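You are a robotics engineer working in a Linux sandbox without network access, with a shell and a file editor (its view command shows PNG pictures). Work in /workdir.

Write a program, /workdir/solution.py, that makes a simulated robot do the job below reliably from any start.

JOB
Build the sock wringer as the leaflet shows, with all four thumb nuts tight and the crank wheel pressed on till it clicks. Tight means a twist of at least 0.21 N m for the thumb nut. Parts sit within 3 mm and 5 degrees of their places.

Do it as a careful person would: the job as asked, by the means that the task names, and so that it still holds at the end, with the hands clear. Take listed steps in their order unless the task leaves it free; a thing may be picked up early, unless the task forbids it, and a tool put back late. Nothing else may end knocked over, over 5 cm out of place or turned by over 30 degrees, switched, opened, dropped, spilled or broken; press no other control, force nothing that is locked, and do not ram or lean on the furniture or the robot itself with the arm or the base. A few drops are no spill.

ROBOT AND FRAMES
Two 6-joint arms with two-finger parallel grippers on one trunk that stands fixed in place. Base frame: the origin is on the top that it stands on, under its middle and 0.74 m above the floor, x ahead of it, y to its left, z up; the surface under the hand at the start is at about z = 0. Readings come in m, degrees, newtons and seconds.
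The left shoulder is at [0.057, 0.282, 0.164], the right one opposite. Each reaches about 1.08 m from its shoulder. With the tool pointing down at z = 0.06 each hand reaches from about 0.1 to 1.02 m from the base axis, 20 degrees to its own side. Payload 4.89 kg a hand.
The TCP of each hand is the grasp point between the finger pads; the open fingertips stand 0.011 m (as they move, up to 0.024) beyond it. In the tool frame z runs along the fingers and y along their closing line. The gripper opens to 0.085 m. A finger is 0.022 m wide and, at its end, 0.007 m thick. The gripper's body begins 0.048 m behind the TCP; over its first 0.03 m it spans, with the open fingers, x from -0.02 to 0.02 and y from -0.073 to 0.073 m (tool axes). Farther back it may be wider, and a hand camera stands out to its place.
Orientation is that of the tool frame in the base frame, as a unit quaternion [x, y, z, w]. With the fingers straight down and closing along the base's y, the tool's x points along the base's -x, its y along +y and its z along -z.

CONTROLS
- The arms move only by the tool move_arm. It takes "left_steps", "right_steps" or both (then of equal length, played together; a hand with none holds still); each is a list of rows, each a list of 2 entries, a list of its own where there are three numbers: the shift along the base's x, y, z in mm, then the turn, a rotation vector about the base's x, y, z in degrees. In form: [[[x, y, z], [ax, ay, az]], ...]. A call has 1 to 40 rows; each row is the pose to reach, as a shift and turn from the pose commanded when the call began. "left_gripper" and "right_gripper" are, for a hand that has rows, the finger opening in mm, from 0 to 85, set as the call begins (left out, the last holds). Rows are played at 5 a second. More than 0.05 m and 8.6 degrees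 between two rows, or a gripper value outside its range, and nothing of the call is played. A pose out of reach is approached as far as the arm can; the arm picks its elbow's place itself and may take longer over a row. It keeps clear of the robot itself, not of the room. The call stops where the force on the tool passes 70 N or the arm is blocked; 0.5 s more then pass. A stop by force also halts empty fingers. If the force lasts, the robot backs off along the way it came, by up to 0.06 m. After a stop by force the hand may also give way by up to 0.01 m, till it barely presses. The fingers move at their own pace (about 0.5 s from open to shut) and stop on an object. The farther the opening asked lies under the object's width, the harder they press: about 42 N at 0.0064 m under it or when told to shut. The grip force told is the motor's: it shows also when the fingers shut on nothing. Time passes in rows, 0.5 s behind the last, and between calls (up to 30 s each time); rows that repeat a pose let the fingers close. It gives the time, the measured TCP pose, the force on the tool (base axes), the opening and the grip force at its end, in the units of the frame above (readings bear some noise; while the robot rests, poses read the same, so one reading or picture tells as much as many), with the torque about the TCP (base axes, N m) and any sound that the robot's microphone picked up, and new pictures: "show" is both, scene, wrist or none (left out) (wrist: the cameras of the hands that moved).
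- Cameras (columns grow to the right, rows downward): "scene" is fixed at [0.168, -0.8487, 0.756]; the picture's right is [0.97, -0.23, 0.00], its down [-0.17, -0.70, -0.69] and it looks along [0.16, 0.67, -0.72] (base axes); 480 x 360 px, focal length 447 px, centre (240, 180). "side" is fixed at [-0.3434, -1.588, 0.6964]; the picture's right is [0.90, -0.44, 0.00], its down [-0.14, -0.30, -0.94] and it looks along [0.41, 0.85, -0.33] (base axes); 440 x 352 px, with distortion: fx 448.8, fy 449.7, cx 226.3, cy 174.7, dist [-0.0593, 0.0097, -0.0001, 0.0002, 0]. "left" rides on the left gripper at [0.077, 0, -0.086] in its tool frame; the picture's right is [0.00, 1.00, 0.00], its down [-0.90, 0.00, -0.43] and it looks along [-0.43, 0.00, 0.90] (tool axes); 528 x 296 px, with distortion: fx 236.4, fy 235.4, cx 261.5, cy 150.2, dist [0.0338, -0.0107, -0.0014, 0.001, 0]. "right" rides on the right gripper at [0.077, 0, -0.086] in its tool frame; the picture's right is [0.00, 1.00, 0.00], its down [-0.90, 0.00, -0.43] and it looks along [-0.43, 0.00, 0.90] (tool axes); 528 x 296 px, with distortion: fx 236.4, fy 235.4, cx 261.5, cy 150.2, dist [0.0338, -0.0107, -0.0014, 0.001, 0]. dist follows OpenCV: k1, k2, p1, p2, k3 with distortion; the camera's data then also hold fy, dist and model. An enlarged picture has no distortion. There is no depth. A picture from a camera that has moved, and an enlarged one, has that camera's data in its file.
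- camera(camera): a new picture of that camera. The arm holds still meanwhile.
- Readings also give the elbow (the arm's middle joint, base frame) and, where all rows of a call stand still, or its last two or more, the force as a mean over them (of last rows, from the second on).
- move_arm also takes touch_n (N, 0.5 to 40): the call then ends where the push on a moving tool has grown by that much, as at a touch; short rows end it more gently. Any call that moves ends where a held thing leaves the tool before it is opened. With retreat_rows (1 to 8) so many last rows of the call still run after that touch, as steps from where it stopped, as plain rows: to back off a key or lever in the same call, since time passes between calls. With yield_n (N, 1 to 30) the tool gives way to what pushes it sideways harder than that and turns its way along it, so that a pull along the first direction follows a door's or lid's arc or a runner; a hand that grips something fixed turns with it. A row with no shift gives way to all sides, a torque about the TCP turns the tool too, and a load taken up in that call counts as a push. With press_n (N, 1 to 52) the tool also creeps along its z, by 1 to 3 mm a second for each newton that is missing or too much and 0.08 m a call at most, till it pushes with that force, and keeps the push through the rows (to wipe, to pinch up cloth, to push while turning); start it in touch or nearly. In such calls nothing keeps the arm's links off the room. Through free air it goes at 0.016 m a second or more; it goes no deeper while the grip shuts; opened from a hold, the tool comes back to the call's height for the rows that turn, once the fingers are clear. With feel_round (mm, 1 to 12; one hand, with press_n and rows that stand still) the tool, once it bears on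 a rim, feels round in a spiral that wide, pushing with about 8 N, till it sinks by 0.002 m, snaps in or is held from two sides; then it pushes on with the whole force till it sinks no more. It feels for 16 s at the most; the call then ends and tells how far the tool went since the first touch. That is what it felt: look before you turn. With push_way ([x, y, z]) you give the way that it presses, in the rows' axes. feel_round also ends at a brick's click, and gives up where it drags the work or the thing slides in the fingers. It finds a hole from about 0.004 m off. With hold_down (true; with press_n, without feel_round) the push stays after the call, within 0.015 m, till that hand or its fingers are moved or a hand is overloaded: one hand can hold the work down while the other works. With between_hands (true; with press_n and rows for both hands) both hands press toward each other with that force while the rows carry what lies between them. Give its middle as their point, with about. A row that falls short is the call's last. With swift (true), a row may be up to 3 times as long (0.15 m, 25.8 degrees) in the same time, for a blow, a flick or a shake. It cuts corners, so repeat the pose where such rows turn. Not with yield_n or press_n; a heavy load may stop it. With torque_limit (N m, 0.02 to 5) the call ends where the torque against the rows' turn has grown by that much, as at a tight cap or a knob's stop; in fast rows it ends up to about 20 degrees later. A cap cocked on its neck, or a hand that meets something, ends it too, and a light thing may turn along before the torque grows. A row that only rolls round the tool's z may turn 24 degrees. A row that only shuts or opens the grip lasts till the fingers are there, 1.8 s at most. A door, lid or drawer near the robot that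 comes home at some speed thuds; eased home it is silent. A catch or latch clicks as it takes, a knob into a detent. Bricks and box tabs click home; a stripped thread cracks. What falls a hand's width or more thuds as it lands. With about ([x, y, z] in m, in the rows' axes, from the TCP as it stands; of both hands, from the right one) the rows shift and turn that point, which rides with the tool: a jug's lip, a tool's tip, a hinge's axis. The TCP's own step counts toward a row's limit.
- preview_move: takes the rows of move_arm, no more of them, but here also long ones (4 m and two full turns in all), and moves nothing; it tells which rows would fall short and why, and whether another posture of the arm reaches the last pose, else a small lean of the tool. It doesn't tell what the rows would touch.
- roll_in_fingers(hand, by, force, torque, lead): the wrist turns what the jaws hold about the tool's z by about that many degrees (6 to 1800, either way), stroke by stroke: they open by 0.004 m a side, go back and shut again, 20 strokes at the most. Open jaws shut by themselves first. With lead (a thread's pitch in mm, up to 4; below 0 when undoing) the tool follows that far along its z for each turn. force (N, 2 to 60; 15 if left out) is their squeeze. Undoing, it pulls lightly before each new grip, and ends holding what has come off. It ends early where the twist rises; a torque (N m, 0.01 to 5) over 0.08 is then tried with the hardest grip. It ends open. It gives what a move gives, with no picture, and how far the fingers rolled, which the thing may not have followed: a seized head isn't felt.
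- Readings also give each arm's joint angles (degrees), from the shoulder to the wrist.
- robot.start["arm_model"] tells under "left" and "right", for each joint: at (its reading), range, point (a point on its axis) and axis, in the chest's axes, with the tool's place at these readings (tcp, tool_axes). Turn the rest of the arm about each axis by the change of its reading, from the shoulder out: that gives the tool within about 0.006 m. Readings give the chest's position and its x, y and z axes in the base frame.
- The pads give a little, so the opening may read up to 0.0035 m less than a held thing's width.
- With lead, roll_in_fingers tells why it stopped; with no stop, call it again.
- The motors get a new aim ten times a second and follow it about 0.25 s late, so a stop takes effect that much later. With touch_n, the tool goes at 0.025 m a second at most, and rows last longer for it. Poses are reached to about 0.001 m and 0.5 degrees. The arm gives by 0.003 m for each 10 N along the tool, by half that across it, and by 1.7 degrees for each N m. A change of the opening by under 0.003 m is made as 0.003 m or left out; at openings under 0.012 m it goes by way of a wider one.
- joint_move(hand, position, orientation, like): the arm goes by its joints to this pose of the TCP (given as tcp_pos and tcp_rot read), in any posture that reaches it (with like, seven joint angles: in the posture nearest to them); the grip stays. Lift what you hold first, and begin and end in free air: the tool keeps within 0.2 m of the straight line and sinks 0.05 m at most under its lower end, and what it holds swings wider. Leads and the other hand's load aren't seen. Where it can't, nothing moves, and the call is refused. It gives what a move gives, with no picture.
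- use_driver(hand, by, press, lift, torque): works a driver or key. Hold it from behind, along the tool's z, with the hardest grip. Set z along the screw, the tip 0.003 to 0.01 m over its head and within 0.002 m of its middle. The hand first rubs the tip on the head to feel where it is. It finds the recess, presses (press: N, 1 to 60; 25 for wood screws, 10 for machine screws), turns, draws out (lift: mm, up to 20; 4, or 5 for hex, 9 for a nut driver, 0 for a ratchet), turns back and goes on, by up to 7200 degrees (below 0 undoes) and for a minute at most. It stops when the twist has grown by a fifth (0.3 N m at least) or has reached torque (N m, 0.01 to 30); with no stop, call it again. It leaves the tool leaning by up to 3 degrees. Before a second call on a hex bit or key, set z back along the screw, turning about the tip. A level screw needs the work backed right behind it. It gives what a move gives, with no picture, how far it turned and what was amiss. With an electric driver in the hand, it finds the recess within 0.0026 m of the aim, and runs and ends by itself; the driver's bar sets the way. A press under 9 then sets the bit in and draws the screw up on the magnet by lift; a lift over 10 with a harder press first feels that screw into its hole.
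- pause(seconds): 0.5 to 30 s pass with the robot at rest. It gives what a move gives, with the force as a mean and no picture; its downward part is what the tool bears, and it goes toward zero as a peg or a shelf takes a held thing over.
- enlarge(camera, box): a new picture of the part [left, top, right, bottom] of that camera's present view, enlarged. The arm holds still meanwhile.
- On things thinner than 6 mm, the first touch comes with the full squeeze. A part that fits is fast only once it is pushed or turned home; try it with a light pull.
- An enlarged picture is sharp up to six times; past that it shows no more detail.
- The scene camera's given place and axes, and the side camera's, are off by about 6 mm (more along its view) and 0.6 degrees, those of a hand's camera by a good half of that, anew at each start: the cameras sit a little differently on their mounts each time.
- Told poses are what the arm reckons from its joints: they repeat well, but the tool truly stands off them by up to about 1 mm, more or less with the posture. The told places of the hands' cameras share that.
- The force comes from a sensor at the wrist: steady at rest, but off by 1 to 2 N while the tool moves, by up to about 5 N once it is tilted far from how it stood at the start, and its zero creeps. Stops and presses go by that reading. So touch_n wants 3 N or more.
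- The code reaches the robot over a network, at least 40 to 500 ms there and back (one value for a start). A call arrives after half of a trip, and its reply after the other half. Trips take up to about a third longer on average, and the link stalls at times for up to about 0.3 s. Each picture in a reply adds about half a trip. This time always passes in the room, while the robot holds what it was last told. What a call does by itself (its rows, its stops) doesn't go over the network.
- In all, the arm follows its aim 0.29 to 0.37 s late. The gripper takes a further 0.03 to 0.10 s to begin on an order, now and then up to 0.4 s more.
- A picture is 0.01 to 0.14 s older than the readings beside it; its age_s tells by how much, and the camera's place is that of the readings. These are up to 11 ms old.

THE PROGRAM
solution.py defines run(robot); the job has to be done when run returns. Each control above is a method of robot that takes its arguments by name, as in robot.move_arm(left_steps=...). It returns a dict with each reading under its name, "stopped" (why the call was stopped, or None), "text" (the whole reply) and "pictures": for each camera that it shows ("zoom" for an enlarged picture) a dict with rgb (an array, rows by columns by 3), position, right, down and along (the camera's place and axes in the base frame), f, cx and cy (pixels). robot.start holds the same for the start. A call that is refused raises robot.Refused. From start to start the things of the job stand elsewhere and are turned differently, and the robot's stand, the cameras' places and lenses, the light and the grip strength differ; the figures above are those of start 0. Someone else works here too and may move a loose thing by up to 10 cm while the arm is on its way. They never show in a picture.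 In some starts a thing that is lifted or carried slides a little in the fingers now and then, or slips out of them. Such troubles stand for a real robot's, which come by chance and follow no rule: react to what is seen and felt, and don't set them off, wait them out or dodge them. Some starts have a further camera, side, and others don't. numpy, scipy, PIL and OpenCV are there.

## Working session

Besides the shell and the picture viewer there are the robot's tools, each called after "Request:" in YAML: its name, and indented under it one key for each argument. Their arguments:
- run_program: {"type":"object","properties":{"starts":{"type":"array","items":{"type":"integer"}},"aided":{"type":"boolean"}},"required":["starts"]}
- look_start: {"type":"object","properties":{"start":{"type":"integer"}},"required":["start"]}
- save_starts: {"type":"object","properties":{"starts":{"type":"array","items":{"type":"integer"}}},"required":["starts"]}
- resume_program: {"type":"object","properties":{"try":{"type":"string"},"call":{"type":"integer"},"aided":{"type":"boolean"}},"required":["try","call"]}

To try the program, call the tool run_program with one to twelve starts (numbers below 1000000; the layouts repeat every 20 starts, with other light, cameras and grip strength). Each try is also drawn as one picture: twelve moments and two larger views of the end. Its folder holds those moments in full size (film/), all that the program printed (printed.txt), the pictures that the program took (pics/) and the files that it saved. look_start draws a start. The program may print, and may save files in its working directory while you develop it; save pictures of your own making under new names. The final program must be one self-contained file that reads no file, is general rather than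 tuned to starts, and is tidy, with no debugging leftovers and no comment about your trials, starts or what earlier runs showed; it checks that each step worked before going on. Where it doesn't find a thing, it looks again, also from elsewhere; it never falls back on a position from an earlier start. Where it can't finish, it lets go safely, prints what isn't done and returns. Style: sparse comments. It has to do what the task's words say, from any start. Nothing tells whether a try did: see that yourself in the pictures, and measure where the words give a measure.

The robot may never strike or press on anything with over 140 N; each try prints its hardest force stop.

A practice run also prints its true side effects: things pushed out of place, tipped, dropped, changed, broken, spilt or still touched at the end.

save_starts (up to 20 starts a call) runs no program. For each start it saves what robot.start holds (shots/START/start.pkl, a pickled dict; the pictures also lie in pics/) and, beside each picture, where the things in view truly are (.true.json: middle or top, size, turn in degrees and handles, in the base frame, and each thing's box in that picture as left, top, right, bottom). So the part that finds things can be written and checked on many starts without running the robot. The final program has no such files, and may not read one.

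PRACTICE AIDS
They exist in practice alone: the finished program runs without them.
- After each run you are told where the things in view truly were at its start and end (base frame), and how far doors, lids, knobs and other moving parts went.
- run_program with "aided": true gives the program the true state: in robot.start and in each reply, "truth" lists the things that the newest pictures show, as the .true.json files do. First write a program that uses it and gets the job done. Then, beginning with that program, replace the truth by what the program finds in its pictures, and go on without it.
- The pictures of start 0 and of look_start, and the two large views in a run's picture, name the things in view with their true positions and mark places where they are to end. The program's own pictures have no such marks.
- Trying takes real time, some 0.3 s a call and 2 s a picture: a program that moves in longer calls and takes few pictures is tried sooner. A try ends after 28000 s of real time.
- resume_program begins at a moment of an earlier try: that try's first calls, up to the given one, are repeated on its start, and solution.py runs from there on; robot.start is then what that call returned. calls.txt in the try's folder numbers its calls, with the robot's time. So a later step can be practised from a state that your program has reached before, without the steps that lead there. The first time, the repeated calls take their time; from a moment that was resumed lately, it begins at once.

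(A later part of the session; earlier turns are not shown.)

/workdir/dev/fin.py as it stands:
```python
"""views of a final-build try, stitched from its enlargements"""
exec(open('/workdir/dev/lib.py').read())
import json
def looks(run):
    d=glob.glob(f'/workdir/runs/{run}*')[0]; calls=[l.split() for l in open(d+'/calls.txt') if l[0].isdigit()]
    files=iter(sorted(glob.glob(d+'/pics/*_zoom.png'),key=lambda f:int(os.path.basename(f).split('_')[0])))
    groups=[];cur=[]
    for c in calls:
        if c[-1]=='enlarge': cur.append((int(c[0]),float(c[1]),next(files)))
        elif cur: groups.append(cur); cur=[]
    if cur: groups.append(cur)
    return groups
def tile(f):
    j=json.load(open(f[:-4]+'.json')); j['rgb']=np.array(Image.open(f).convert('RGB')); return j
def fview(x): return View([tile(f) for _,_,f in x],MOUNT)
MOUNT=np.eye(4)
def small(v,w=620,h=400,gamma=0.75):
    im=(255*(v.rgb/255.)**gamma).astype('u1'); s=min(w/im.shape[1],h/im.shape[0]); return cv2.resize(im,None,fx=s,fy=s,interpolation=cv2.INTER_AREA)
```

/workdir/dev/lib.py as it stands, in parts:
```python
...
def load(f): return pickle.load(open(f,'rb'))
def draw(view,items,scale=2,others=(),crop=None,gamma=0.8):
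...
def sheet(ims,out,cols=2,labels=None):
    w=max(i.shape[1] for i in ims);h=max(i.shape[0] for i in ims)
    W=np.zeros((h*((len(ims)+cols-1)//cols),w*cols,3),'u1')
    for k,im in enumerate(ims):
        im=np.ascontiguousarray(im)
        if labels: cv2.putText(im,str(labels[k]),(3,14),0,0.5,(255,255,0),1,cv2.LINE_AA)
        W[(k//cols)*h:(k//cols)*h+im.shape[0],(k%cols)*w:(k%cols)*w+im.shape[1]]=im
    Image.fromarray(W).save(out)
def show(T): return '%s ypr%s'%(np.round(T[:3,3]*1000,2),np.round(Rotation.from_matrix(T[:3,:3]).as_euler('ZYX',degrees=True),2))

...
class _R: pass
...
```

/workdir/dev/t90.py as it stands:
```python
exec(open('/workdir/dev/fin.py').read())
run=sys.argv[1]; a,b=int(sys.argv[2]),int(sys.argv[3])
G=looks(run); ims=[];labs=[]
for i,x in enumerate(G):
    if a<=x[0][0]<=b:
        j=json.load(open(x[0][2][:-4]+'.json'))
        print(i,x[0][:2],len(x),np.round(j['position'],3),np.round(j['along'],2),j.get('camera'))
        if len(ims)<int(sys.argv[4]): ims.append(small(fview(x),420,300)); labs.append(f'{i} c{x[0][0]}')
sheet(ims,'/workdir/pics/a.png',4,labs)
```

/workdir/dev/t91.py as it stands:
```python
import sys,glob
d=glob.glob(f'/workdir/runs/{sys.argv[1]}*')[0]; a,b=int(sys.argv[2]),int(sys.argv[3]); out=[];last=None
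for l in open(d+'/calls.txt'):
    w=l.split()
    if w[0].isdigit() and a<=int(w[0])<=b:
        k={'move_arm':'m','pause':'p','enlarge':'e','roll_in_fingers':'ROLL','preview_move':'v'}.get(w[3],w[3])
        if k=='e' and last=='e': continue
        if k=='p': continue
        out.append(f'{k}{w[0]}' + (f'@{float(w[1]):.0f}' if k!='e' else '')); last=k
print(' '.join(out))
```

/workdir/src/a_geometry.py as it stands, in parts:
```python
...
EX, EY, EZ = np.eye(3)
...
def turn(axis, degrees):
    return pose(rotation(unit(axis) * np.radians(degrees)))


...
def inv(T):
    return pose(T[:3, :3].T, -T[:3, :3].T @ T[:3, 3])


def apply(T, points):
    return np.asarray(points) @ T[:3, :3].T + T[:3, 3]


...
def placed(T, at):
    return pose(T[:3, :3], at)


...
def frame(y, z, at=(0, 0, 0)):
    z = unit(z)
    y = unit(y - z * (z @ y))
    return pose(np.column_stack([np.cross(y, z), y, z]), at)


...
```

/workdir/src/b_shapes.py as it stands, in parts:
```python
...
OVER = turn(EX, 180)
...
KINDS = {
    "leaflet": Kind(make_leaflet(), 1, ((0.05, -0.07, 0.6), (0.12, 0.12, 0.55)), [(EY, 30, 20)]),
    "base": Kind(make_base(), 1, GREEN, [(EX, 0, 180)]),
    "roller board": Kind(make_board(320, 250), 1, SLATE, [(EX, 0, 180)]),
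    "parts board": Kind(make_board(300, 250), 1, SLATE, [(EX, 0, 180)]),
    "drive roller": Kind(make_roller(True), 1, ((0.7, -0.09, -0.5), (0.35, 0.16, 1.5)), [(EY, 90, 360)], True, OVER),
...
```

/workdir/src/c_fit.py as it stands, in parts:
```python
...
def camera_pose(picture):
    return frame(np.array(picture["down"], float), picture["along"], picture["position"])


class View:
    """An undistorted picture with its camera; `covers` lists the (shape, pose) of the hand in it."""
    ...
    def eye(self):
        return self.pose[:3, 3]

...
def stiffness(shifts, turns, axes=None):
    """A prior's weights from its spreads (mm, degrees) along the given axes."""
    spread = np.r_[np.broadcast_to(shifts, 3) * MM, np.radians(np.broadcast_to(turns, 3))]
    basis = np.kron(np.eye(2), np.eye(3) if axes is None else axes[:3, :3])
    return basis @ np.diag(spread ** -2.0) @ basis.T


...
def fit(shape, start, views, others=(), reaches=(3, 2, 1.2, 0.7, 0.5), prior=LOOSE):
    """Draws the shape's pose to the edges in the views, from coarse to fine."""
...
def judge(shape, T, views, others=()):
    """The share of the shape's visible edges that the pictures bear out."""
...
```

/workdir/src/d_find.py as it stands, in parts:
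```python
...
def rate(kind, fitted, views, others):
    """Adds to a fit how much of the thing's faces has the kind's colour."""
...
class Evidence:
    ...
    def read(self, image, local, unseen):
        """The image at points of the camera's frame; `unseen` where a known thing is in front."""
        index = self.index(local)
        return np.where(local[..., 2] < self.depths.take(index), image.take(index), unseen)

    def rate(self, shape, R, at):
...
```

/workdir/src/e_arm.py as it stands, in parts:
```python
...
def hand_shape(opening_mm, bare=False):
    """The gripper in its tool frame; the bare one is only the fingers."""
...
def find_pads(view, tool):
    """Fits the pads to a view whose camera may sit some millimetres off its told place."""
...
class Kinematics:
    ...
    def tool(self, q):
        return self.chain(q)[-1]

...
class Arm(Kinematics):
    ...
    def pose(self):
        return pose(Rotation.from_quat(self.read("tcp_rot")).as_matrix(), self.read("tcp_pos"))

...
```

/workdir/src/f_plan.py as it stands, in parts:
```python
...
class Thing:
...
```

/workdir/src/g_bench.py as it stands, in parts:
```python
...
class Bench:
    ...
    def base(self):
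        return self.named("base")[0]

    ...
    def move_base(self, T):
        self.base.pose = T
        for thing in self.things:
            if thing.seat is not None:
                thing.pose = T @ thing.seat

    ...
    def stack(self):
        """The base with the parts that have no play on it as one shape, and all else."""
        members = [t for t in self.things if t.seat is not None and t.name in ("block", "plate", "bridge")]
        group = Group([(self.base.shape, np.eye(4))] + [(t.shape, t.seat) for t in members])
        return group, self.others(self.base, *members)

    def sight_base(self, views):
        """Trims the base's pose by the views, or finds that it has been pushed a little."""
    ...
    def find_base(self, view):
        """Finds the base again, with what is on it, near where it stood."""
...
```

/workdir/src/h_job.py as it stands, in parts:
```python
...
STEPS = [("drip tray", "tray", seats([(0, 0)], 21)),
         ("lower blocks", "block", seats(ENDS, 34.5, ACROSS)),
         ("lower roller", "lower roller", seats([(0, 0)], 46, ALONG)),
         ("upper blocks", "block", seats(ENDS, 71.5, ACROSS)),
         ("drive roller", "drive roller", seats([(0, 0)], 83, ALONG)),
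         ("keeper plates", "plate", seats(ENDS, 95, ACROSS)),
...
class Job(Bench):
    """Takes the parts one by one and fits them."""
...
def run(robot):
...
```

```bash
cd /workdir; f=$(ls runs/045_start172/pics/*zoom.json | head -1); cat $f; echo; ls runs/045_start172/pics | head -8; grep -n "class View" -A48 src/c_fit.py; cat shots/172/pics/000_scene.true.json | head -c 1500
```

```text
{"position": [0.3969, -0.0287, 0.4661], "right": [0.0004, 1.0, 0.001], "down": [0.9017, -0.0008, 0.4323], "along": [0.4323, 0.0007, -0.9017], "f": 596.0, "cx": 498.3, "cy": -69.8, "age_s": 0.013}
000_left.json
000_left.png
000_right.json
000_right.png
000_scene.json
000_scene.png
000_side.json
000_side.png
30:class View:
31-    """An undistorted picture with its camera; `covers` lists the (shape, pose) of the hand in it."""
32-
33-    def __init__(self, tiles, mount, covers=()):
34-        self.rgb, self.f, self.centre = stitch(tiles)
35-        self.pose, self.mount = camera_pose(tiles[0]) @ mount, mount
36-        self.covers = list(covers)
37-        self.blurs = {}
38-
39-    @functools.cached_property
40-    def tints(self):
41-        """Log red/green, log blue/green and log brightness against the picture's grey, and how far glare may pale them."""
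42-        image = self.blurred(1) / FINE
43-        logs = np.log(image + 6)
44-        tints = np.dstack([logs[..., 0] - logs[..., 1], logs[..., 2] - logs[..., 1], logs[..., 1]])
45-        some = tints[::5, ::5].reshape(-1, 3)
46-        grey = some[(np.abs(some[:, :2]) < 0.2).all(1)]
47-        glare = np.clip((image.max(-1) - 212) / 55, 0, 0.55)
48-        return np.dstack([tints - np.median(grey if len(grey) > 50 else some, axis=0), glare])
49-
50-    @property
51-    def eye(self):
52-        return self.pose[:3, 3]
53-
54-    def local(self, points):
55-        return (points - self.eye) @ self.pose[:3, :3]
56-
57-    def pixels(self, local):
58-        return self.centre + self.f * local[..., :2] / np.maximum(local[..., 2:], 1e-3)
59-
60-    def project(self, points):
61-        return self.pixels(self.local(points))
62-
63-    def ground(self, pixels, height):
64-        rays = np.column_stack([(pixels - self.centre) / self.f, np.ones(len(pixels))]) @ self.pose[:3, :3].T
65-        return self.eye + rays * ((height - self.eye[2]) / np.minimum(rays[:, 2], -1e-3))[:, None]
66-
67-    def inside(self, pixels, margin=2):
68-        size = np.array(self.rgb.shape[1::-1])
69-        return ((pixels > margin) & (pixels < size - 1 - margin)).all(-1)
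70-
71-    def blurred(self, sigma):
72-        level = max(0, round(2 * np.log2(max(sigma, 0.7) / 0.7)))
73-        if level not in self.blurs:
74-            self.blurs[level] = cv2.GaussianBlur(np.uint16(self.rgb * FINE), (0, 0), 0.7 * 2 ** (level / 2))
75-        return self.blurs[level]
76-
77-    def unhidden(self, points, others):
78-        keep = np.ones(len(points), bool)
{"time_s": 0.0, "things": [{"name": "wringer base", "centre": [0.342, 0.017, 0.069], "size": [0.22, 0.11, 0.139], "yaw": -92.0, "tilt": 0, "foot_top_z": [0.0, 0.139], "box": [180, 129, 257, 234]}, {"name": "bearing block", "centre": [0.485, 0.437, 0.026], "size": [0.018, 0.08, 0.037], "yaw": 160.0, "tilt": 10, "foot_top_z": [0.0, 0.051], "box": [203, 97, 211, 116]}, {"name": "rubber spring", "centre": [0.366, 0.169, 0.011], "size": [0.018, 0.018, 0.016], "yaw": -173.0, "tilt": 30, "foot_top_z": [-0.002, 0.024], "box": [199, 157, 206, 166]}, {"name": "bearing block", "centre": [0.471, 0.338, 0.027], "size": [0.018, 0.08, 0.037], "yaw": 95.0, "tilt": 0, "foot_top_z": [0.008, 0.045], "box": [201, 111, 229, 127]}, {"name": "rubber spring", "centre": [0.236, 0.439, 0.008], "size": [0.018, 0.018, 0.016], "yaw": 80.0, "tilt": 0, "foot_top_z": [0.0, 0.016]}, {"name": "bearing block", "centre": [0.445, 0.278, 0.027], "size": [0.018, 0.08, 0.037], "yaw": -90.0, "tilt": 0, "foot_top_z": [0.008, 0.045], "box": [200, 121, 229, 140]}, {"name": "rubber spring", "centre": [0.344, 0.372, 0.016], "size": [0.018, 0.018, 0.016], "yaw": 151.0, "tilt": 0, "foot_top_z": [0.008, 0.024], "box": [167, 123, 173, 131]}, {"name": "bearing block", "centre": [0.444, 0.175, 0.026], "size": [0.018, 0.08, 0.037], "yaw": 149.0, "tilt": 11, "foot_top_z": [0.0, 0.052], "box": [223, 134, 235, 165]}, {"name": "rubber spring", "centre":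 [0.406, 0.247, 0.016], "size": [0.018, 0.018, 0.016], "yaw": 174.0, "tilt": 0, 
```

```bash
cd /workdir; sed -n '/def edges/,$p' src/c_fit.py
```

```text
    def edges(self, shape, T):
        """The edge points of a shape that face the camera: own frame, pixel, normal in the picture, weight."""
        own, tangents, weights = shape.edges(apply(inv(T), self.eye))
        points = apply(T, own)
        local = self.local(points)
        pixels = self.pixels(local)
        along = self.project(points + tangents @ T[:3, :3].T * MM) - pixels
        keep = (local[:, 2] > 0.02) & (np.linalg.norm(along, axis=1) > 0.15 * self.f * MM / np.abs(local[:, 2]))
        return own[keep], pixels[keep], unit(along[keep, ::-1] * (1, -1)), weights[keep]

    def outline(self, shape, T, others=()):
        """Those edge points that lie in the picture and behind nothing."""
        found = self.edges(shape, T)
        keep = self.inside(found[1])
        keep[keep] = self.unhidden(apply(T, found[0][keep]), others)
        return [part[keep] for part in found]

    def faces(self, shape, T):
        """Points on the faces of a shape that look towards the camera."""
        sight = unit(apply(inv(T), self.eye) - shape.skin)
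        return apply(T, shape.skin[np.sum(sight * shape.skin_normals, 1) > 0.35])


def sample(image, pixels):
    flat = pixels.reshape(len(pixels), -1, 2).astype(np.float32)
    values = cv2.remap(image, flat[..., 0], flat[..., 1], cv2.INTER_LINEAR, borderMode=cv2.BORDER_REPLICATE)
    return values.reshape(pixels.shape[:-1] + image.shape[2:])


def find_edges(view, pixels, normals, reach):
    """For each point the offset along its normal to the likeliest edge, and that edge's strength (0..1)."""
    step = max(0.6, reach / 7)
    count = max(3, int(np.ceil(reach / step))) + 2
    offsets = np.arange(-count, count + 1) * step
    tangents = normals[:, ::-1] * (1, -1)
    grid = (pixels[:, None, None] + offsets[None, :, None, None] * normals[:, None, None]
            + np.array([-1, 0, 1])[None, None, :, None] * max(1.5, step) * tangents[:, None, None])
    values = sample(view.blurred(0.8 * step), grid) / FINE
    profile = values.mean(2)
    slope = np.linalg.norm(profile[:, 2:] - profile[:, :-2], axis=-1) / max(1.0, 1.6 * min(step, 1.0))
    across = np.linalg.norm(values[:, 1:-1, 2] - values[:, 1:-1, 0], axis=-1) * step / max(1.5, step)
    floor = 2.0 + 0.035 * profile[:, 1:-1].mean(-1)
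    strength = slope ** 2 / (slope ** 2 + floor ** 2 + 2 * across ** 2)
    before, here, after = slope[:, :-2], slope[:, 1:-1], slope[:, 2:]
    peaks = (here >= before) & (here > after)
    nearness = np.exp(-0.5 * (offsets[2:-2] / max(0.8 * reach, 1.5)) ** 2)
    merit = peaks * strength[:, 1:-1] * (here + 1) ** 0.3 * nearness
    rows, best = np.arange(len(pixels)), merit.argmax(1)
    a, b, c = before[rows, best], here[rows, best], after[rows, best]
    fine = np.clip(0.5 * (a - c) / np.minimum(a - 2 * b + c, -1e-6), -0.5, 0.5)
    return offsets[2:-2][best] + fine * step, strength[:, 1:-1][rows, best] * peaks[rows, best]


def match(view, shape, T, others, reach):
    """Pairs the shape's edge points with edges of the picture, at most `reach` metres off."""
    own, pixels, normals, weights = view.outline(shape, T, others)
    if len(own) < 4:
        return None
    scale = view.f / np.median(view.local(apply(T, own))[:, 2])
    offsets, strength = find_edges(view, pixels, normals, reach * scale)
    return dict(view=view, own=own, normals=normals, goal=np.sum(pixels * normals, 1) + offsets,
                strength=strength, weights=weights, scale=scale)


def misfit(m, T):
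    """Residuals (m) of a match, with their slopes for a nudge of the shape."""
    view = m["view"]
    points = apply(T, m["own"])
    local = view.local(points)
    residuals = (np.sum(view.pixels(local) * m["normals"], 1) - m["goal"]) / m["scale"]
    g = np.column_stack([m["normals"], -np.sum(m["normals"] * local[:, :2], 1) / local[:, 2]])
    g = g * view.f / local[:, 2:] / m["scale"] @ view.pose[:3, :3].T
    return residuals, np.hstack([g, np.cross(points - T[:3, 3], g)])


def trust(m, residuals, reach):
    spread = max(0.35 * reach, 0.7 / m["scale"])
    noise = 0.1 * MM + 0.6 / m["scale"]
    shared = min(1.0, 30 / len(residuals))
    return shared * m["weights"] * m["strength"] / (1 + (residuals / spread) ** 2) ** 2 / noise ** 2


@dataclass
class Fit:
    pose: np.ndarray
    support: float = 0.0
    count: int = 0
    colour: float = 0.0

    @property
    def score(self):
        return self.support + 0.6 * self.colour


def stiffness(shifts, turns, axes=None):
    """A prior's weights from its spreads (mm, degrees) along the given axes."""
    spread = np.r_[np.broadcast_to(shifts, 3) * MM, np.radians(np.broadcast_to(turns, 3))]
    basis = np.kron(np.eye(2), np.eye(3) if axes is None else axes[:3, :3])
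    return basis @ np.diag(spread ** -2.0) @ basis.T


LOOSE = stiffness(3, 8)
FLAT = stiffness((5, 5, 0.03), (0.01, 0.01, 5))


def fit(shape, start, views, others=(), reaches=(3, 2, 1.2, 0.7, 0.5), prior=LOOSE):
    """Draws the shape's pose to the edges in the views, from coarse to fine."""
    T = start
    for reach in np.array(reaches) * MM:
        matches = [m for m in (match(v, shape, T, others, reach) for v in views) if m]
        for _ in range(3):
            H, b = prior.copy(), prior @ np.r_[T[:3, 3] - start[:3, 3], rotvec(T @ inv(start))]
            for m in matches:
                residuals, J = misfit(m, T)
                weighted = J.T * trust(m, residuals, reach)
                H += weighted @ J
                b += weighted @ residuals
            T = nudged(T, -np.linalg.solve(H, b))
    return judge(shape, T, views, others)


def judge(shape, T, views, others=()):
    """The share of the shape's visible edges that the pictures bear out."""
    good = total = count = 0
    for view in views:
        m = match(view, shape, T, others, 0.8 * MM)
        if m:
            residuals = misfit(m, T)[0]
            slack = 0.25 * MM + 0.5 / m["scale"]
            good += np.sum(m["weights"] * m["strength"] * np.exp(-0.5 * (residuals / slack) ** 2))
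            total += m["weights"].sum()
            count += len(residuals)
    return Fit(T, good / max(total, 8.0), count)
```

```bash
cd /workdir; cat >> dev/fin.py <<'E'
class Replay:
    def __init__(self,run):
        self.G=looks(run); s=int(run.split('start')[1]); r=_R(); r.start=load(f'/workdir/shots/{s}/start.pkl'); self.job=Job(r)
        self.truth=json.load(open(f'/workdir/shots/{s}/pics/000_scene.true.json'))['things']
        cache=f'/workdir/data/mount_{run}.pkl'
        if os.path.exists(cache): ms=load(cache)
        else:
            ms={}
            for i,n in enumerate(('right','left')):
                v=View([tile(f) for _,_,f in self.G[i]],np.eye(4)); tool=v.pose@inv(self.job.arms[n].camera); pads=find_pads(v,tool)
                print(n,'pads',pads.support); ms[n]=inv(v.pose)@tool@inv(pads.pose)@v.pose
            pickle.dump(ms,open(cache,'wb'))
        for n in ms: self.job.arms[n].mount=ms[n]
    def view(self,i,arm,opening=85):
        A=self.job.arms[arm]; tiles=[tile(f) for _,_,f in self.G[i]]; tool=camera_pose(tiles[0])@inv(A.camera)
        v=View(tiles,A.mount,[(hand_shape(opening,True),tool)]); v.tool=tool; return v
E
cat > dev/t92.py <<'E'
exec(open('/workdir/dev/fin.py').read())
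R=Replay('045_start172'); job=R.job
for n,a in job.arms.items(): print(n,show(a.mount))
job.things=[Thing('base',placed(turn(EZ,-92),(0.342,0.017,0)))]
for _,n,places in STEPS[:4]:
    job.things+=[Thing(n,job.base.pose@s,s) for s in places]
for i in (63,82):
  for arm in ('left','right'):
    v=R.view(i,arm); job.find_base(v); print(i,arm,show(job.base.pose))
for i in range(48,104):
    j=json.load(open(R.G[i][0][2][:-4]+'.json')); v=R.view(i,'right'); print(i,R.G[i][0][0],len(R.G[i]),show(v.tool),'| in base',np.round(apply(inv(job.base.pose),v.tool[:3,3])*1000,1))
ims=[];labs=[]
for i in range(93,109): ims.append(small(fview(R.G[i]),420,300)); labs.append(i)
sheet(ims,'/workdir/pics/a.png',4,labs)
E
python3 dev/t92.py
```

```text
right pads 0.838137915822185
left pads 0.7999715555971553
right [1.08 3.35 4.97] ypr[-0.35  0.23 -0.07]
left [ 0.77 -0.45  2.8 ] ypr[-0.23 -0.13 -0.17]
63 left [342.97  17.27   0.  ] ypr[-91.5  -0.    0. ]
63 right [346.51  19.7   -0.  ] ypr[-91.27   0.     0.  ]
82 left [342.9   17.16   0.  ] ypr[-91.52  -0.     0.  ]
82 right [346.42  19.62  -0.  ] ypr[-91.28   0.     0.  ]
48 319 2 [340.82 -63.9  196.1 ] ypr[178.11  -0.11 179.98] | in base [ 83.6  -3.7 196.1]
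49 324 2 [ 371.59 -273.65  168.79] ypr[ -89.82   -0.12 -179.71] | in base [292.6  31.7 168.8]
50 328 2 [ 304.8  -273.52  137.99] ypr[-89.83  -0.08 172.86] | in base [294.  -35.1 138. ]
51 338 2 [344.16  18.1  182.18] ypr[ -91.51   -0.2  -179.91] | in base [  1.6  -2.2 182.2]
52 341 6 [344.16  18.1  182.18] ypr[ -91.51   -0.2  -179.91] | in base [  1.6  -2.2 182.2]
53 351 2 [344.38  20.81 123.29] ypr[ -91.52   -0.19 -179.9 ] | in base [ -1.1  -2.1 123.3]
54 354 4 [344.48  20.81 123.29] ypr[ -91.52   -0.19 -179.9 ] | in base [ -1.1  -2.  123.3]
55 362 2 [343.59  20.47 180.7 ] ypr[ -91.51    0.26 -179.7 ] | in base [ -0.8  -2.8 180.7]
56 365 6 [343.59  20.47 180.7 ] ypr[ -91.51    0.26 -179.7 ] | in base [ -0.8  -2.8 180.7]
57 375 2 [344.17  19.87 123.69] ypr[ -91.5     0.25 -179.71] | in base [ -0.2  -2.3 123.7]
58 378 4 [344.17  19.87 123.69] ypr[ -91.5     0.25 -179.71] | in base [ -0.2  -2.3 123.7]
59 387 2 [342.98  19.68 180.61] ypr[ -91.52    0.27 -179.71] | in base [  0.   -3.4 180.6]
60 390 6 [342.98  19.68 180.51] ypr[ -91.52    0.27 -179.71] | in base [  0.   -3.4 180.5]
61 400 2 [344.34  20.69 123.91] ypr[ -91.49    0.27 -179.71] | in base [ -1.   -2.1 123.9]
62 403 4 [344.24  20.69 123.91] ypr[ -91.49    0.27 -179.71] | in base [ -1.   -2.2 123.9]
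63 418 6 [401.93  16.79 349.5 ] ypr[179.98 -12.21 179.99] | in base [  1.6  55.6 349.5]
64 427 4 [ 251.15 -277.23  337.82] ypr[ 179.73    9.43 -179.99] | in base [298.9 -88.6 337.8]
65 433 4 [ 334.22 -183.2   320.44] ypr[ 176.1    -7.84 -158.23] | in base [203.   -7.7 320.4]
66 439 4 [ 410.68 -277.68  308.13] ypr[-179.97  -26.63 -179.87] | in base [295.8  70.9 308.1]
67 445 4 [ 334.22 -370.69  319.87] ypr[-176.2    -7.82  158.45] | in base [390.5  -3.5 319.9]
68 451 2 [ 371.14 -275.26  169.09] ypr[ 90.03  -0.11 179.87] | in base [294.2  31.3 169.1]
69 455 2 [ 304.48 -274.93  137.67] ypr[  90.01   -0.2  -172.74] | in base [295.4 -35.4 137.7]
70 467 2 [342.82  18.78 182.47] ypr[ -91.46   -0.21 -179.76] | in base [  0.9  -3.6 182.5]
71 470 6 [342.82  18.78 182.47] ypr[ -91.46   -0.21 -179.76] | in base [  0.9  -3.6 182.5]
72 480 2 [343.66  20.19 124.02] ypr[ -91.45    0.2  -179.6 ] | in base [ -0.5  -2.8 124. ]
73 483 4 [343.66  20.19 124.02] ypr[ -91.45    0.2  -179.6 ] | in base [ -0.5  -2.8 124. ]
74 492 2 [343.26  21.22 181.55] ypr[ -91.44    0.23 -179.59] | in base [ -1.5  -3.2 181.6]
75 495 6 [343.26  21.22 181.55] ypr[ -91.44    0.23 -179.59] | in base [ -1.5  -3.2 181.6]
76 505 2 [344.25  20.72 123.85] ypr[ -91.44    0.22 -179.59] | in base [ -1.1  -2.2 123.8]
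77 508 4 [344.25  20.72 123.85] ypr[ -91.44    0.22 -179.59] | in base [ -1.1  -2.2 123.8]
78 517 2 [344.09  20.13 181.06] ypr[ -91.45    0.23 -179.58] | in base [ -0.5  -2.3 181.1]
79 520 6 [344.09  20.13 181.06] ypr[ -91.45    0.23 -179.58] | in base [ -0.5  -2.3 181.1]
80 530 2 [343.84  21.42 123.35] ypr[ -91.44    0.23 -179.6 ] | in base [ -1.8  -2.6 123.4]
81 533 4 [343.94  21.42 123.35] ypr[ -91.44    0.23 -179.6 ] | in base [ -1.8  -2.5 123.4]
82 549 6 [401.52  16.78 350.05] ypr[-179.93  -12.16  179.93] | in base [  1.6  55.2 350. ]
83 558 4 [ 249.59 -273.35  337.65] ypr[179.71   9.38 179.87] | in base [295.1 -90.3 337.7]
84 564 4 [ 332.36 -178.63  320.17] ypr[ 176.04   -7.72 -158.42] | in base [198.5  -9.6 320.2]
85 570 4 [ 409.7  -272.98  308.44] ypr[ 179.81  -26.61 -179.88] | in base [291.1  69.8 308.4]
86 576 4 [ 332.67 -366.59  320.47] ypr[-176.12   -7.88  158.51] | in base [386.4  -5.1 320.5]
87 582 2 [ 370.75 -274.88  169.03] ypr[ 90.44  -0.16 179.83] | in base [293.9  30.9 169. ]
88 586 2 [ 304.26 -275.55  137.82] ypr[  90.44   -0.18 -172.69] | in base [296.  -35.6 137.8]
89 597 2 [342.54  18.06 182.36] ypr[ -91.55   -0.29 -179.96] | in base [  1.6  -3.8 182.4]
90 600 6 [342.54  18.06 182.36] ypr[ -91.55   -0.29 -179.96] | in base [  1.6  -3.8 182.4]
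91 609 2 [343.64  17.53 123.17] ypr[ -91.56    0.16 -179.78] | in base [  2.1  -2.7 123.2]
92 612 4 [343.64  17.53 123.07] ypr[ -91.56    0.16 -179.78] | in base [  2.1  -2.7 123.1]
93 621 2 [343.28  17.41 196.36] ypr[ -91.58    0.08 -179.77] | in base [  2.3  -3.1 196.4]
94 626 2 [423.5   12.51 229.57] ypr[  88.17   -0.13 -179.9 ] | in base [  5.4  77.2 229.6]
95 630 6 [343.82  14.29 199.66] ypr[ 88.2   -0.59 179.92] | in base [  5.4  -2.5 199.7]
96 637 2 [343.82  14.29 199.66] ypr[ 88.2   -0.59 179.92] | in base [  5.4  -2.5 199.7]
97 647 2 [343.26  15.88 183.67] ypr[ 87.86   0.01 179.51] | in base [  3.8  -3.1 183.7]
98 650 6 [343.27  15.88 183.67] ypr[ 87.87   0.01 179.51] | in base [  3.8  -3.1 183.7]
99 659 2 [343.43  15.57 124.88] ypr[ 87.85   0.02 179.52] | in base [  4.1  -2.9 124.9]
100 662 4 [343.42  15.57 124.88] ypr[ 87.84   0.02 179.52] | in base [  4.1  -2.9 124.9]
101 671 2 [342.48  15.79 197.33] ypr[ 87.9   -0.46 179.35] | in base [  3.9  -3.8 197.3]
102 675 1 [344.56 165.34 155.41] ypr[179.77  -0.25 179.57] | in base [-145.6   -5.1  155.4]
103 678 1 [344.44 244.63 125.5 ] ypr[179.77  -0.26 179.78] | in base [-224.9   -7.   125.5]
```

View /workdir/pics/a.png

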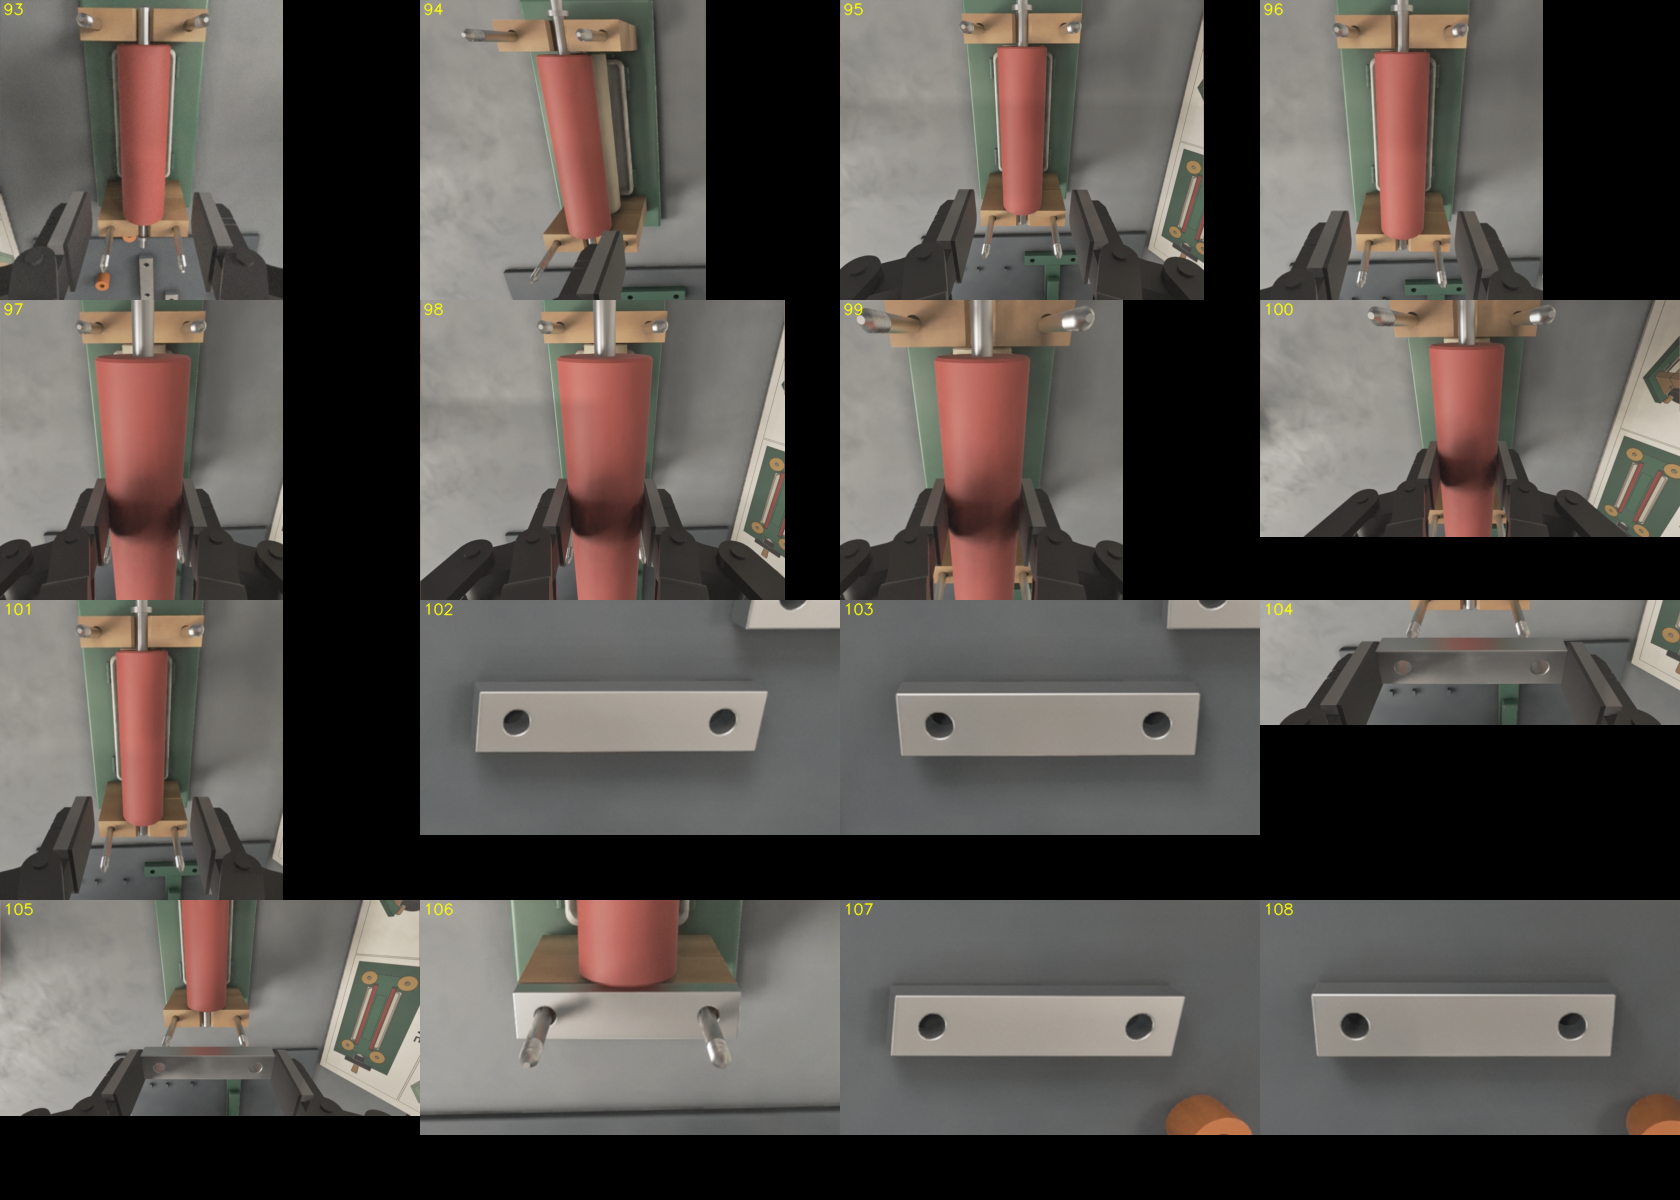

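```bash
cd /workdir; cat > dev/t93.py <<'E'
exec(open('/workdir/dev/fin.py').read())
R=Replay('045_start172'); job=R.job
job.things=[Thing('base',placed(turn(EZ,-91.5),(0.343,0.0172,0)))]
for _,n,places in STEPS[:4]:
    job.things+=[Thing(n,job.base.pose@s,s) for s in places]
B0=job.base.pose.copy(); kind=KINDS['drive roller']
def rel(T): return '%s ax%s'%(np.round(apply(inv(B0),T[:3,3])*1000,1),np.round(B0[:3,:3].T@T[:3,2],3))
print('-- flips')
for idx in ((49,50),(68,69),(87,88)):
    vs=[R.view(i,'right',48) for i in idx]
    T=frame(EX,-EY,(0.2915,-0.2735,0.026))
    for U in (T,T@OVER):
        f=rate(kind,fit(kind.shape,U,vs,(),(6,4,2,1.2,0.7,0.5)),vs,()); print(idx,show(f.pose)[:26],np.round(f.pose[:3,2],3),'%.3f %.3f'%(f.support,f.colour),[round(judge(kind.shape,f.pose,[v]).support,3) for v in vs])
for idx in ((64,65,66,67),(83,84,85,86),(63,)):
  for arm in ('left',):
    vs=[R.view(i,arm,85) for i in idx]
    T=frame(EX,-EY,(0.2915,-0.2735,0.026))
    for U in (T,T@OVER):
        f=rate(kind,fit(kind.shape,U,vs,(),(6,4,2,1.2,0.7,0.5)),vs,()); print(idx,show(f.pose)[:26],np.round(f.pose[:3,2],3),'%.3f %.3f'%(f.support,f.colour),[round(judge(kind.shape,f.pose,[v]).support,3) for v in vs])
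for idx,arm in (((93,),'right'),((94,96),'left'),((101,),'left')):
    vs=[R.view(i,arm,48) for i in idx]; T=B0@STEPS[4][2][0]
    for U in (T,T@OVER):
        f=rate(kind,fit(kind.shape,U,vs,job.others(),(6,4,2,1.2,0.7,0.5)),vs,()); print(idx,rel(f.pose),'%.3f %.3f'%(f.support,f.colour))
print('-- base')
ims=[]
for i in (52,54,56,58,90,92):
    v=R.view(i,'right',35); job.move_base(B0)
    ro=Thing('drive roller',placed(B0@STEPS[4][2][0],v.tool[:3,3]-0.0125*EZ)); 
    f=fit(kind.shape,ro.pose,[R.view(i-1,'right',35)],(),(4,3,2,1.2,0.7,0.5),stiffness(2,1)); ro.pose=f.pose
    job.things.append(ro); job.sight_base([v]); 
    shape,others=job.stack(); print(i,'roller',rel(f.pose),round(f.support,2),'base',show(job.base.pose),round(judge(shape,job.base.pose,[v],others).support,2),round(judge(shape,B0,[v],others).support,2))
    if i in(52,54): ims.append(draw(v,[(shape,job.base.pose)],scale=1,others=others))
    job.things.remove(ro)
sheet(ims,'/workdir/pics/a.png',2)
E
python3 dev/t93.py
```

```text
-- flips
(49, 50) [ 291.26 -274.69   26.04]  [ 0.001 -1.    -0.002] 0.712 0.997 [np.float64(0.702), np.float64(0.721)]
(49, 50) [ 291.26 -274.71   26.02]  [-0.002  1.     0.001] 0.657 0.997 [np.float64(0.72), np.float64(0.613)]
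(68, 69) [ 290.45 -275.28   26.56]  [ 0.002 -1.    -0.005] 0.725 0.995 [np.float64(0.733), np.float64(0.718)]
(68, 69) [ 290.42 -275.31   26.47]  [-0.003  1.     0.002] 0.682 0.995 [np.float64(0.651), np.float64(0.71)]
(87, 88) [ 289.98 -275.42   26.76]  [ 0.004 -1.    -0.011] 0.755 0.994 [np.float64(0.795), np.float64(0.727)]
(87, 88) [ 289.96 -275.4    26.72]  [-0.004  1.     0.008] 0.738 0.994 [np.float64(0.722), np.float64(0.753)]
(64, 65, 66, 67) [ 286.78 -277.95   26.37]  [-0.002 -1.     0.005] 0.644 0.998 [np.float64(0.686), np.float64(0.656), np.float64(0.545), np.float64(0.692)]
(64, 65, 66, 67) [ 286.82 -277.99   26.28]  [ 0.001  1.    -0.002] 0.595 0.999 [np.float64(0.638), np.float64(0.63), np.float64(0.48), np.float64(0.631)]
(83, 84, 85, 86) [ 291.44 -276.92   24.29]  [-0.014 -0.999 -0.044] 0.213 0.814 [np.float64(0.218), np.float64(0.199), np.float64(0.225), np.float64(0.209)]
(83, 84, 85, 86) [ 291.02 -276.97   26.85]  [0.01  0.998 0.07 ] 0.199 0.843 [np.float64(0.251), np.float64(0.18), np.float64(0.212), np.float64(0.153)]
(63,) [ 290.64 -273.51   27.91]  [-0.001 -1.    -0.011] 0.835 0.938 [np.float64(0.835)]
(63,) [ 290.62 -273.57   27.75]  [-0.     1.     0.007] 0.704 0.936 [np.float64(0.704)]
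(93,) [ 1.4  0.3 85.4] ax[ 1.    -0.002 -0.01 ] 0.793 0.989
(93,) [ 1.2  0.3 85.5] ax[-1.     0.004 -0.014] 0.671 0.989
(94, 96) [ 0.4  0.5 83. ] ax[ 1.    -0.005 -0.008] 0.764 0.981
(94, 96) [ 0.5  0.5 82.9] ax[-1.     0.005  0.007] 0.769 0.980
(101,) [-0.4  0.9 84. ] ax[ 1.    -0.002 -0.002] 0.712 0.979
(101,) [ 0.9  0.9 83.7] ax[-1.    -0.001  0.027] 0.775 0.978
-- base
52 roller [ -0.    1.  169.9] ax[ 1.    -0.     0.006] 0.82 base [343.91  17.52   0.  ] ypr[-91.49   0.     0.  ] 0.7 0.53
54 roller [ -2.8   1.3 111.3] ax[1.    0.001 0.008] 0.81 base [343.74  17.81   0.11] ypr[-91.44   0.     0.  ] 0.58 0.28
56 roller [ -2.5   0.5 168.5] ax[1.    0.001 0.001] 0.83 base [343.92  17.4   -0.01] ypr[-91.5   0.    0. ] 0.65 0.49
58 roller [ -1.9   1.1 111.7] ax[1.    0.001 0.001] 0.84 base [343.31  17.36   0.1 ] ypr[-91.38   0.     0.  ] 0.58 0.48
90 roller [ -1.1  -0.6 170. ] ax[ 1.    -0.001  0.007] 0.84 base [343.61  17.62  -0.01] ypr[-91.48   0.     0.  ] 0.72 0.5
92 roller [ -0.7   0.6 110.9] ax[ 1.    -0.001  0.001] 0.82 base [343.55  17.56   0.09] ypr[-91.41   0.     0.  ] 0.59 0.41
```

View /workdir/pics/a.png

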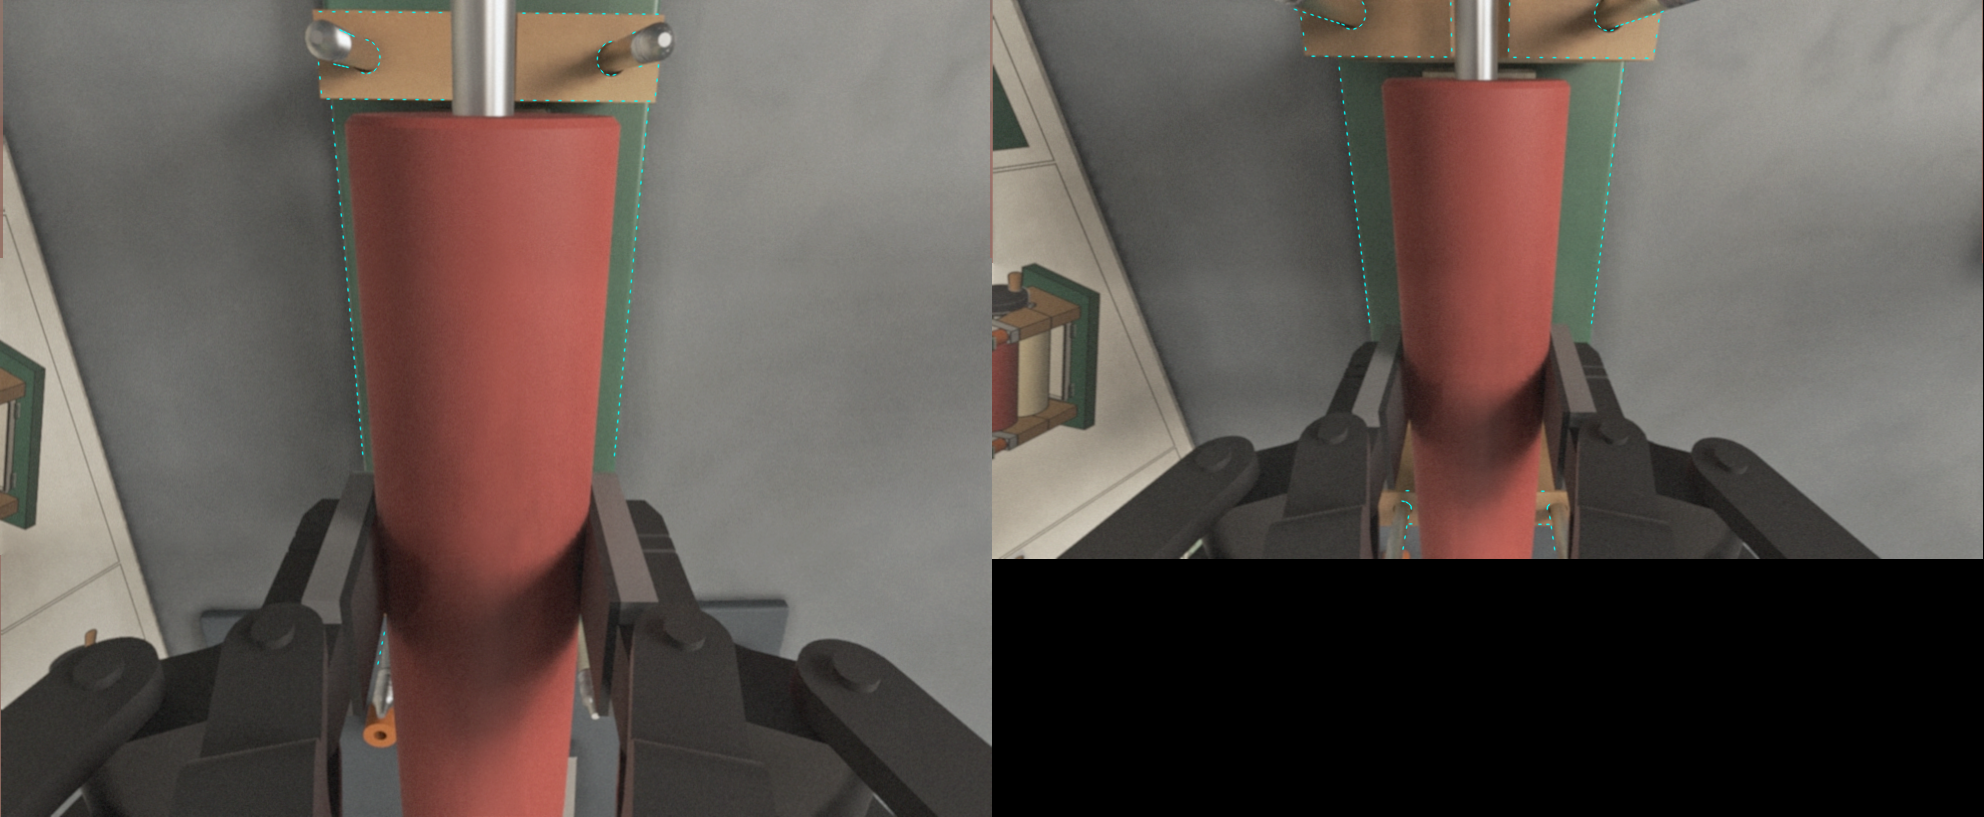

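```bash
cd /workdir; python3 dev/t91.py 045_start169 971 1250; python3 dev/t90.py 045_start169 971 1200 24 | cut -c1-80
```

```text
ROLL971@2204 m972@2206 m973@2208 m974@2217 m975@2221 e977 m983@2231 m984@2236 m985@2238 e987 m991@2244 e993 m997@2251 m998@2253 e1000 m1004@2263 e1006 m1012@2273 m1013@2275 e1015 m1021@2285 e1023 m1029@2295 m1030@2299 e1032 m1038@2308 e1040 m1046@2317 e1048 m1052@2323 e1054 m1058@2329 e1060 m1064@2335 e1066 m1070@2351 m1071@2355 e1073 m1077@2361 e1079 m1083@2367 e1085 m1089@2373 e1091 m1095@2388 m1096@2391 e1098 m1102@2397 e1104 m1108@2403 e1110 m1114@2409 e1116 m1120@2420 e1122 m1126@2426 e1128 m1132@2432 e1134 m1138@2438 e1140 m1144@2451 m1145@2454 e1147 m1151@2460 e1153 m1157@2466 e1159 m1163@2472 e1165 m1169@2484 e1171 m1175@2490 e1177 m1181@2496 e1183 m1187@2502 e1189 m1193@2516 e1195 m1201@2528 e1203 m1209@2538 m1210@2543 m1211@2546 e1213 m1217@2552 e1219 m1223@2558 m1224@2560 e1226 m1230@2571 e1232 m1238@2581 m1239@2583 e1241 m1247@2593 e1249
145 (977, 2222.8) 6 [ 0.345 -0.028  0.451] [ 0.24  0.   -0.97] None
146 (987, 2240.1) 4 [0.054 0.149 0.41 ] [ 0.29 -0.36 -0.89] None
147 (993, 2246.1) 4 [0.164 0.02  0.42 ] [-0.02 -0.01 -1.  ] None
148 (1000, 2254.9) 4 [ 0.055 -0.11   0.41 ] [ 0.29  0.35 -0.89] None
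149 (1006, 2264.8) 6 [0.14 0.02 0.45] [ 0.23 -0.   -0.97] None
150 (1015, 2276.7) 6 [ 0.42  -0.399  0.45 ] [ 0.24 -0.   -0.97] None
151 (1023, 2286.5) 6 [ 0.331 -0.099  0.45 ] [ 0.24 -0.   -0.97] None
152 (1032, 2300.4) 6 [0.421 0.221 0.45 ] [ 0.23 -0.   -0.97] None
153 (1040, 2310.0) 6 [0.19  0.171 0.45 ] [ 0.23 -0.   -0.97] None
154 (1048, 2318.9) 4 [0.214 0.042 0.41 ] [ 0.57 -0.01 -0.82] None
155 (1054, 2324.9) 4 [0.324 0.171 0.41 ] [ 0.29 -0.36 -0.89] None
156 (1060, 2330.9) 4 [0.434 0.042 0.42 ] [-0.02 -0.   -1.  ] None
157 (1066, 2336.8) 4 [ 0.324 -0.088  0.41 ] [ 0.28  0.35 -0.89] None
158 (1073, 2356.8) 4 [ 0.216 -0.099  0.41 ] [ 0.58 -0.   -0.82] None
159 (1079, 2362.8) 4 [0.326 0.031 0.41 ] [ 0.29 -0.35 -0.89] None
160 (1085, 2368.8) 4 [ 0.436 -0.098  0.421] [-0.02 -0.   -1.  ] None
161 (1091, 2374.8) 4 [ 0.325 -0.228  0.41 ] [ 0.29  0.35 -0.89] None
162 (1098, 2392.9) 4 [0.143 0.256 0.41 ] [ 0.57 -0.   -0.82] None
163 (1104, 2399.0) 4 [0.252 0.386 0.41 ] [ 0.29 -0.36 -0.89] None
164 (1110, 2404.9) 4 [0.362 0.256 0.42 ] [-0.02 -0.01 -1.  ] None
165 (1116, 2410.9) 4 [0.252 0.126 0.41 ] [ 0.29  0.35 -0.89] None
166 (1122, 2422.2) 4 [0.283 0.255 0.41 ] [ 0.57  0.   -0.82] None
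167 (1128, 2428.2) 4 [0.392 0.385 0.41 ] [ 0.29 -0.36 -0.89] None
168 (1134, 2434.1) 4 [0.502 0.256 0.42 ] [-0.03 -0.   -1.  ] None
169 (1140, 2440.1) 4 [0.393 0.127 0.411] [ 0.28  0.35 -0.89] None
170 (1147, 2456.0) 4 [ 0.157 -0.334  0.41 ] [ 0.58 -0.   -0.82] None
171 (1153, 2462.1) 4 [ 0.267 -0.204  0.411] [ 0.29 -0.35 -0.89] None
172 (1159, 2468.1) 4 [ 0.377 -0.334  0.42 ] [-0.02 -0.   -1.  ] None
173 (1165, 2474.2) 4 [ 0.268 -0.464  0.41 ] [ 0.29  0.35 -0.89] None
174 (1171, 2485.6) 4 [ 0.296 -0.334  0.41 ] [ 0.58  0.01 -0.82] None
175 (1177, 2491.6) 4 [ 0.407 -0.203  0.41 ] [ 0.29 -0.36 -0.89] None
176 (1183, 2497.6) 4 [ 0.516 -0.334  0.42 ] [-0.01 -0.   -1.  ] None
177 (1189, 2503.6) 4 [ 0.407 -0.463  0.41 ] [ 0.29  0.35 -0.89] None
178 (1195, 2517.5) 6 [0.16  0.    0.451] [ 0.24  0.   -0.97] None
```

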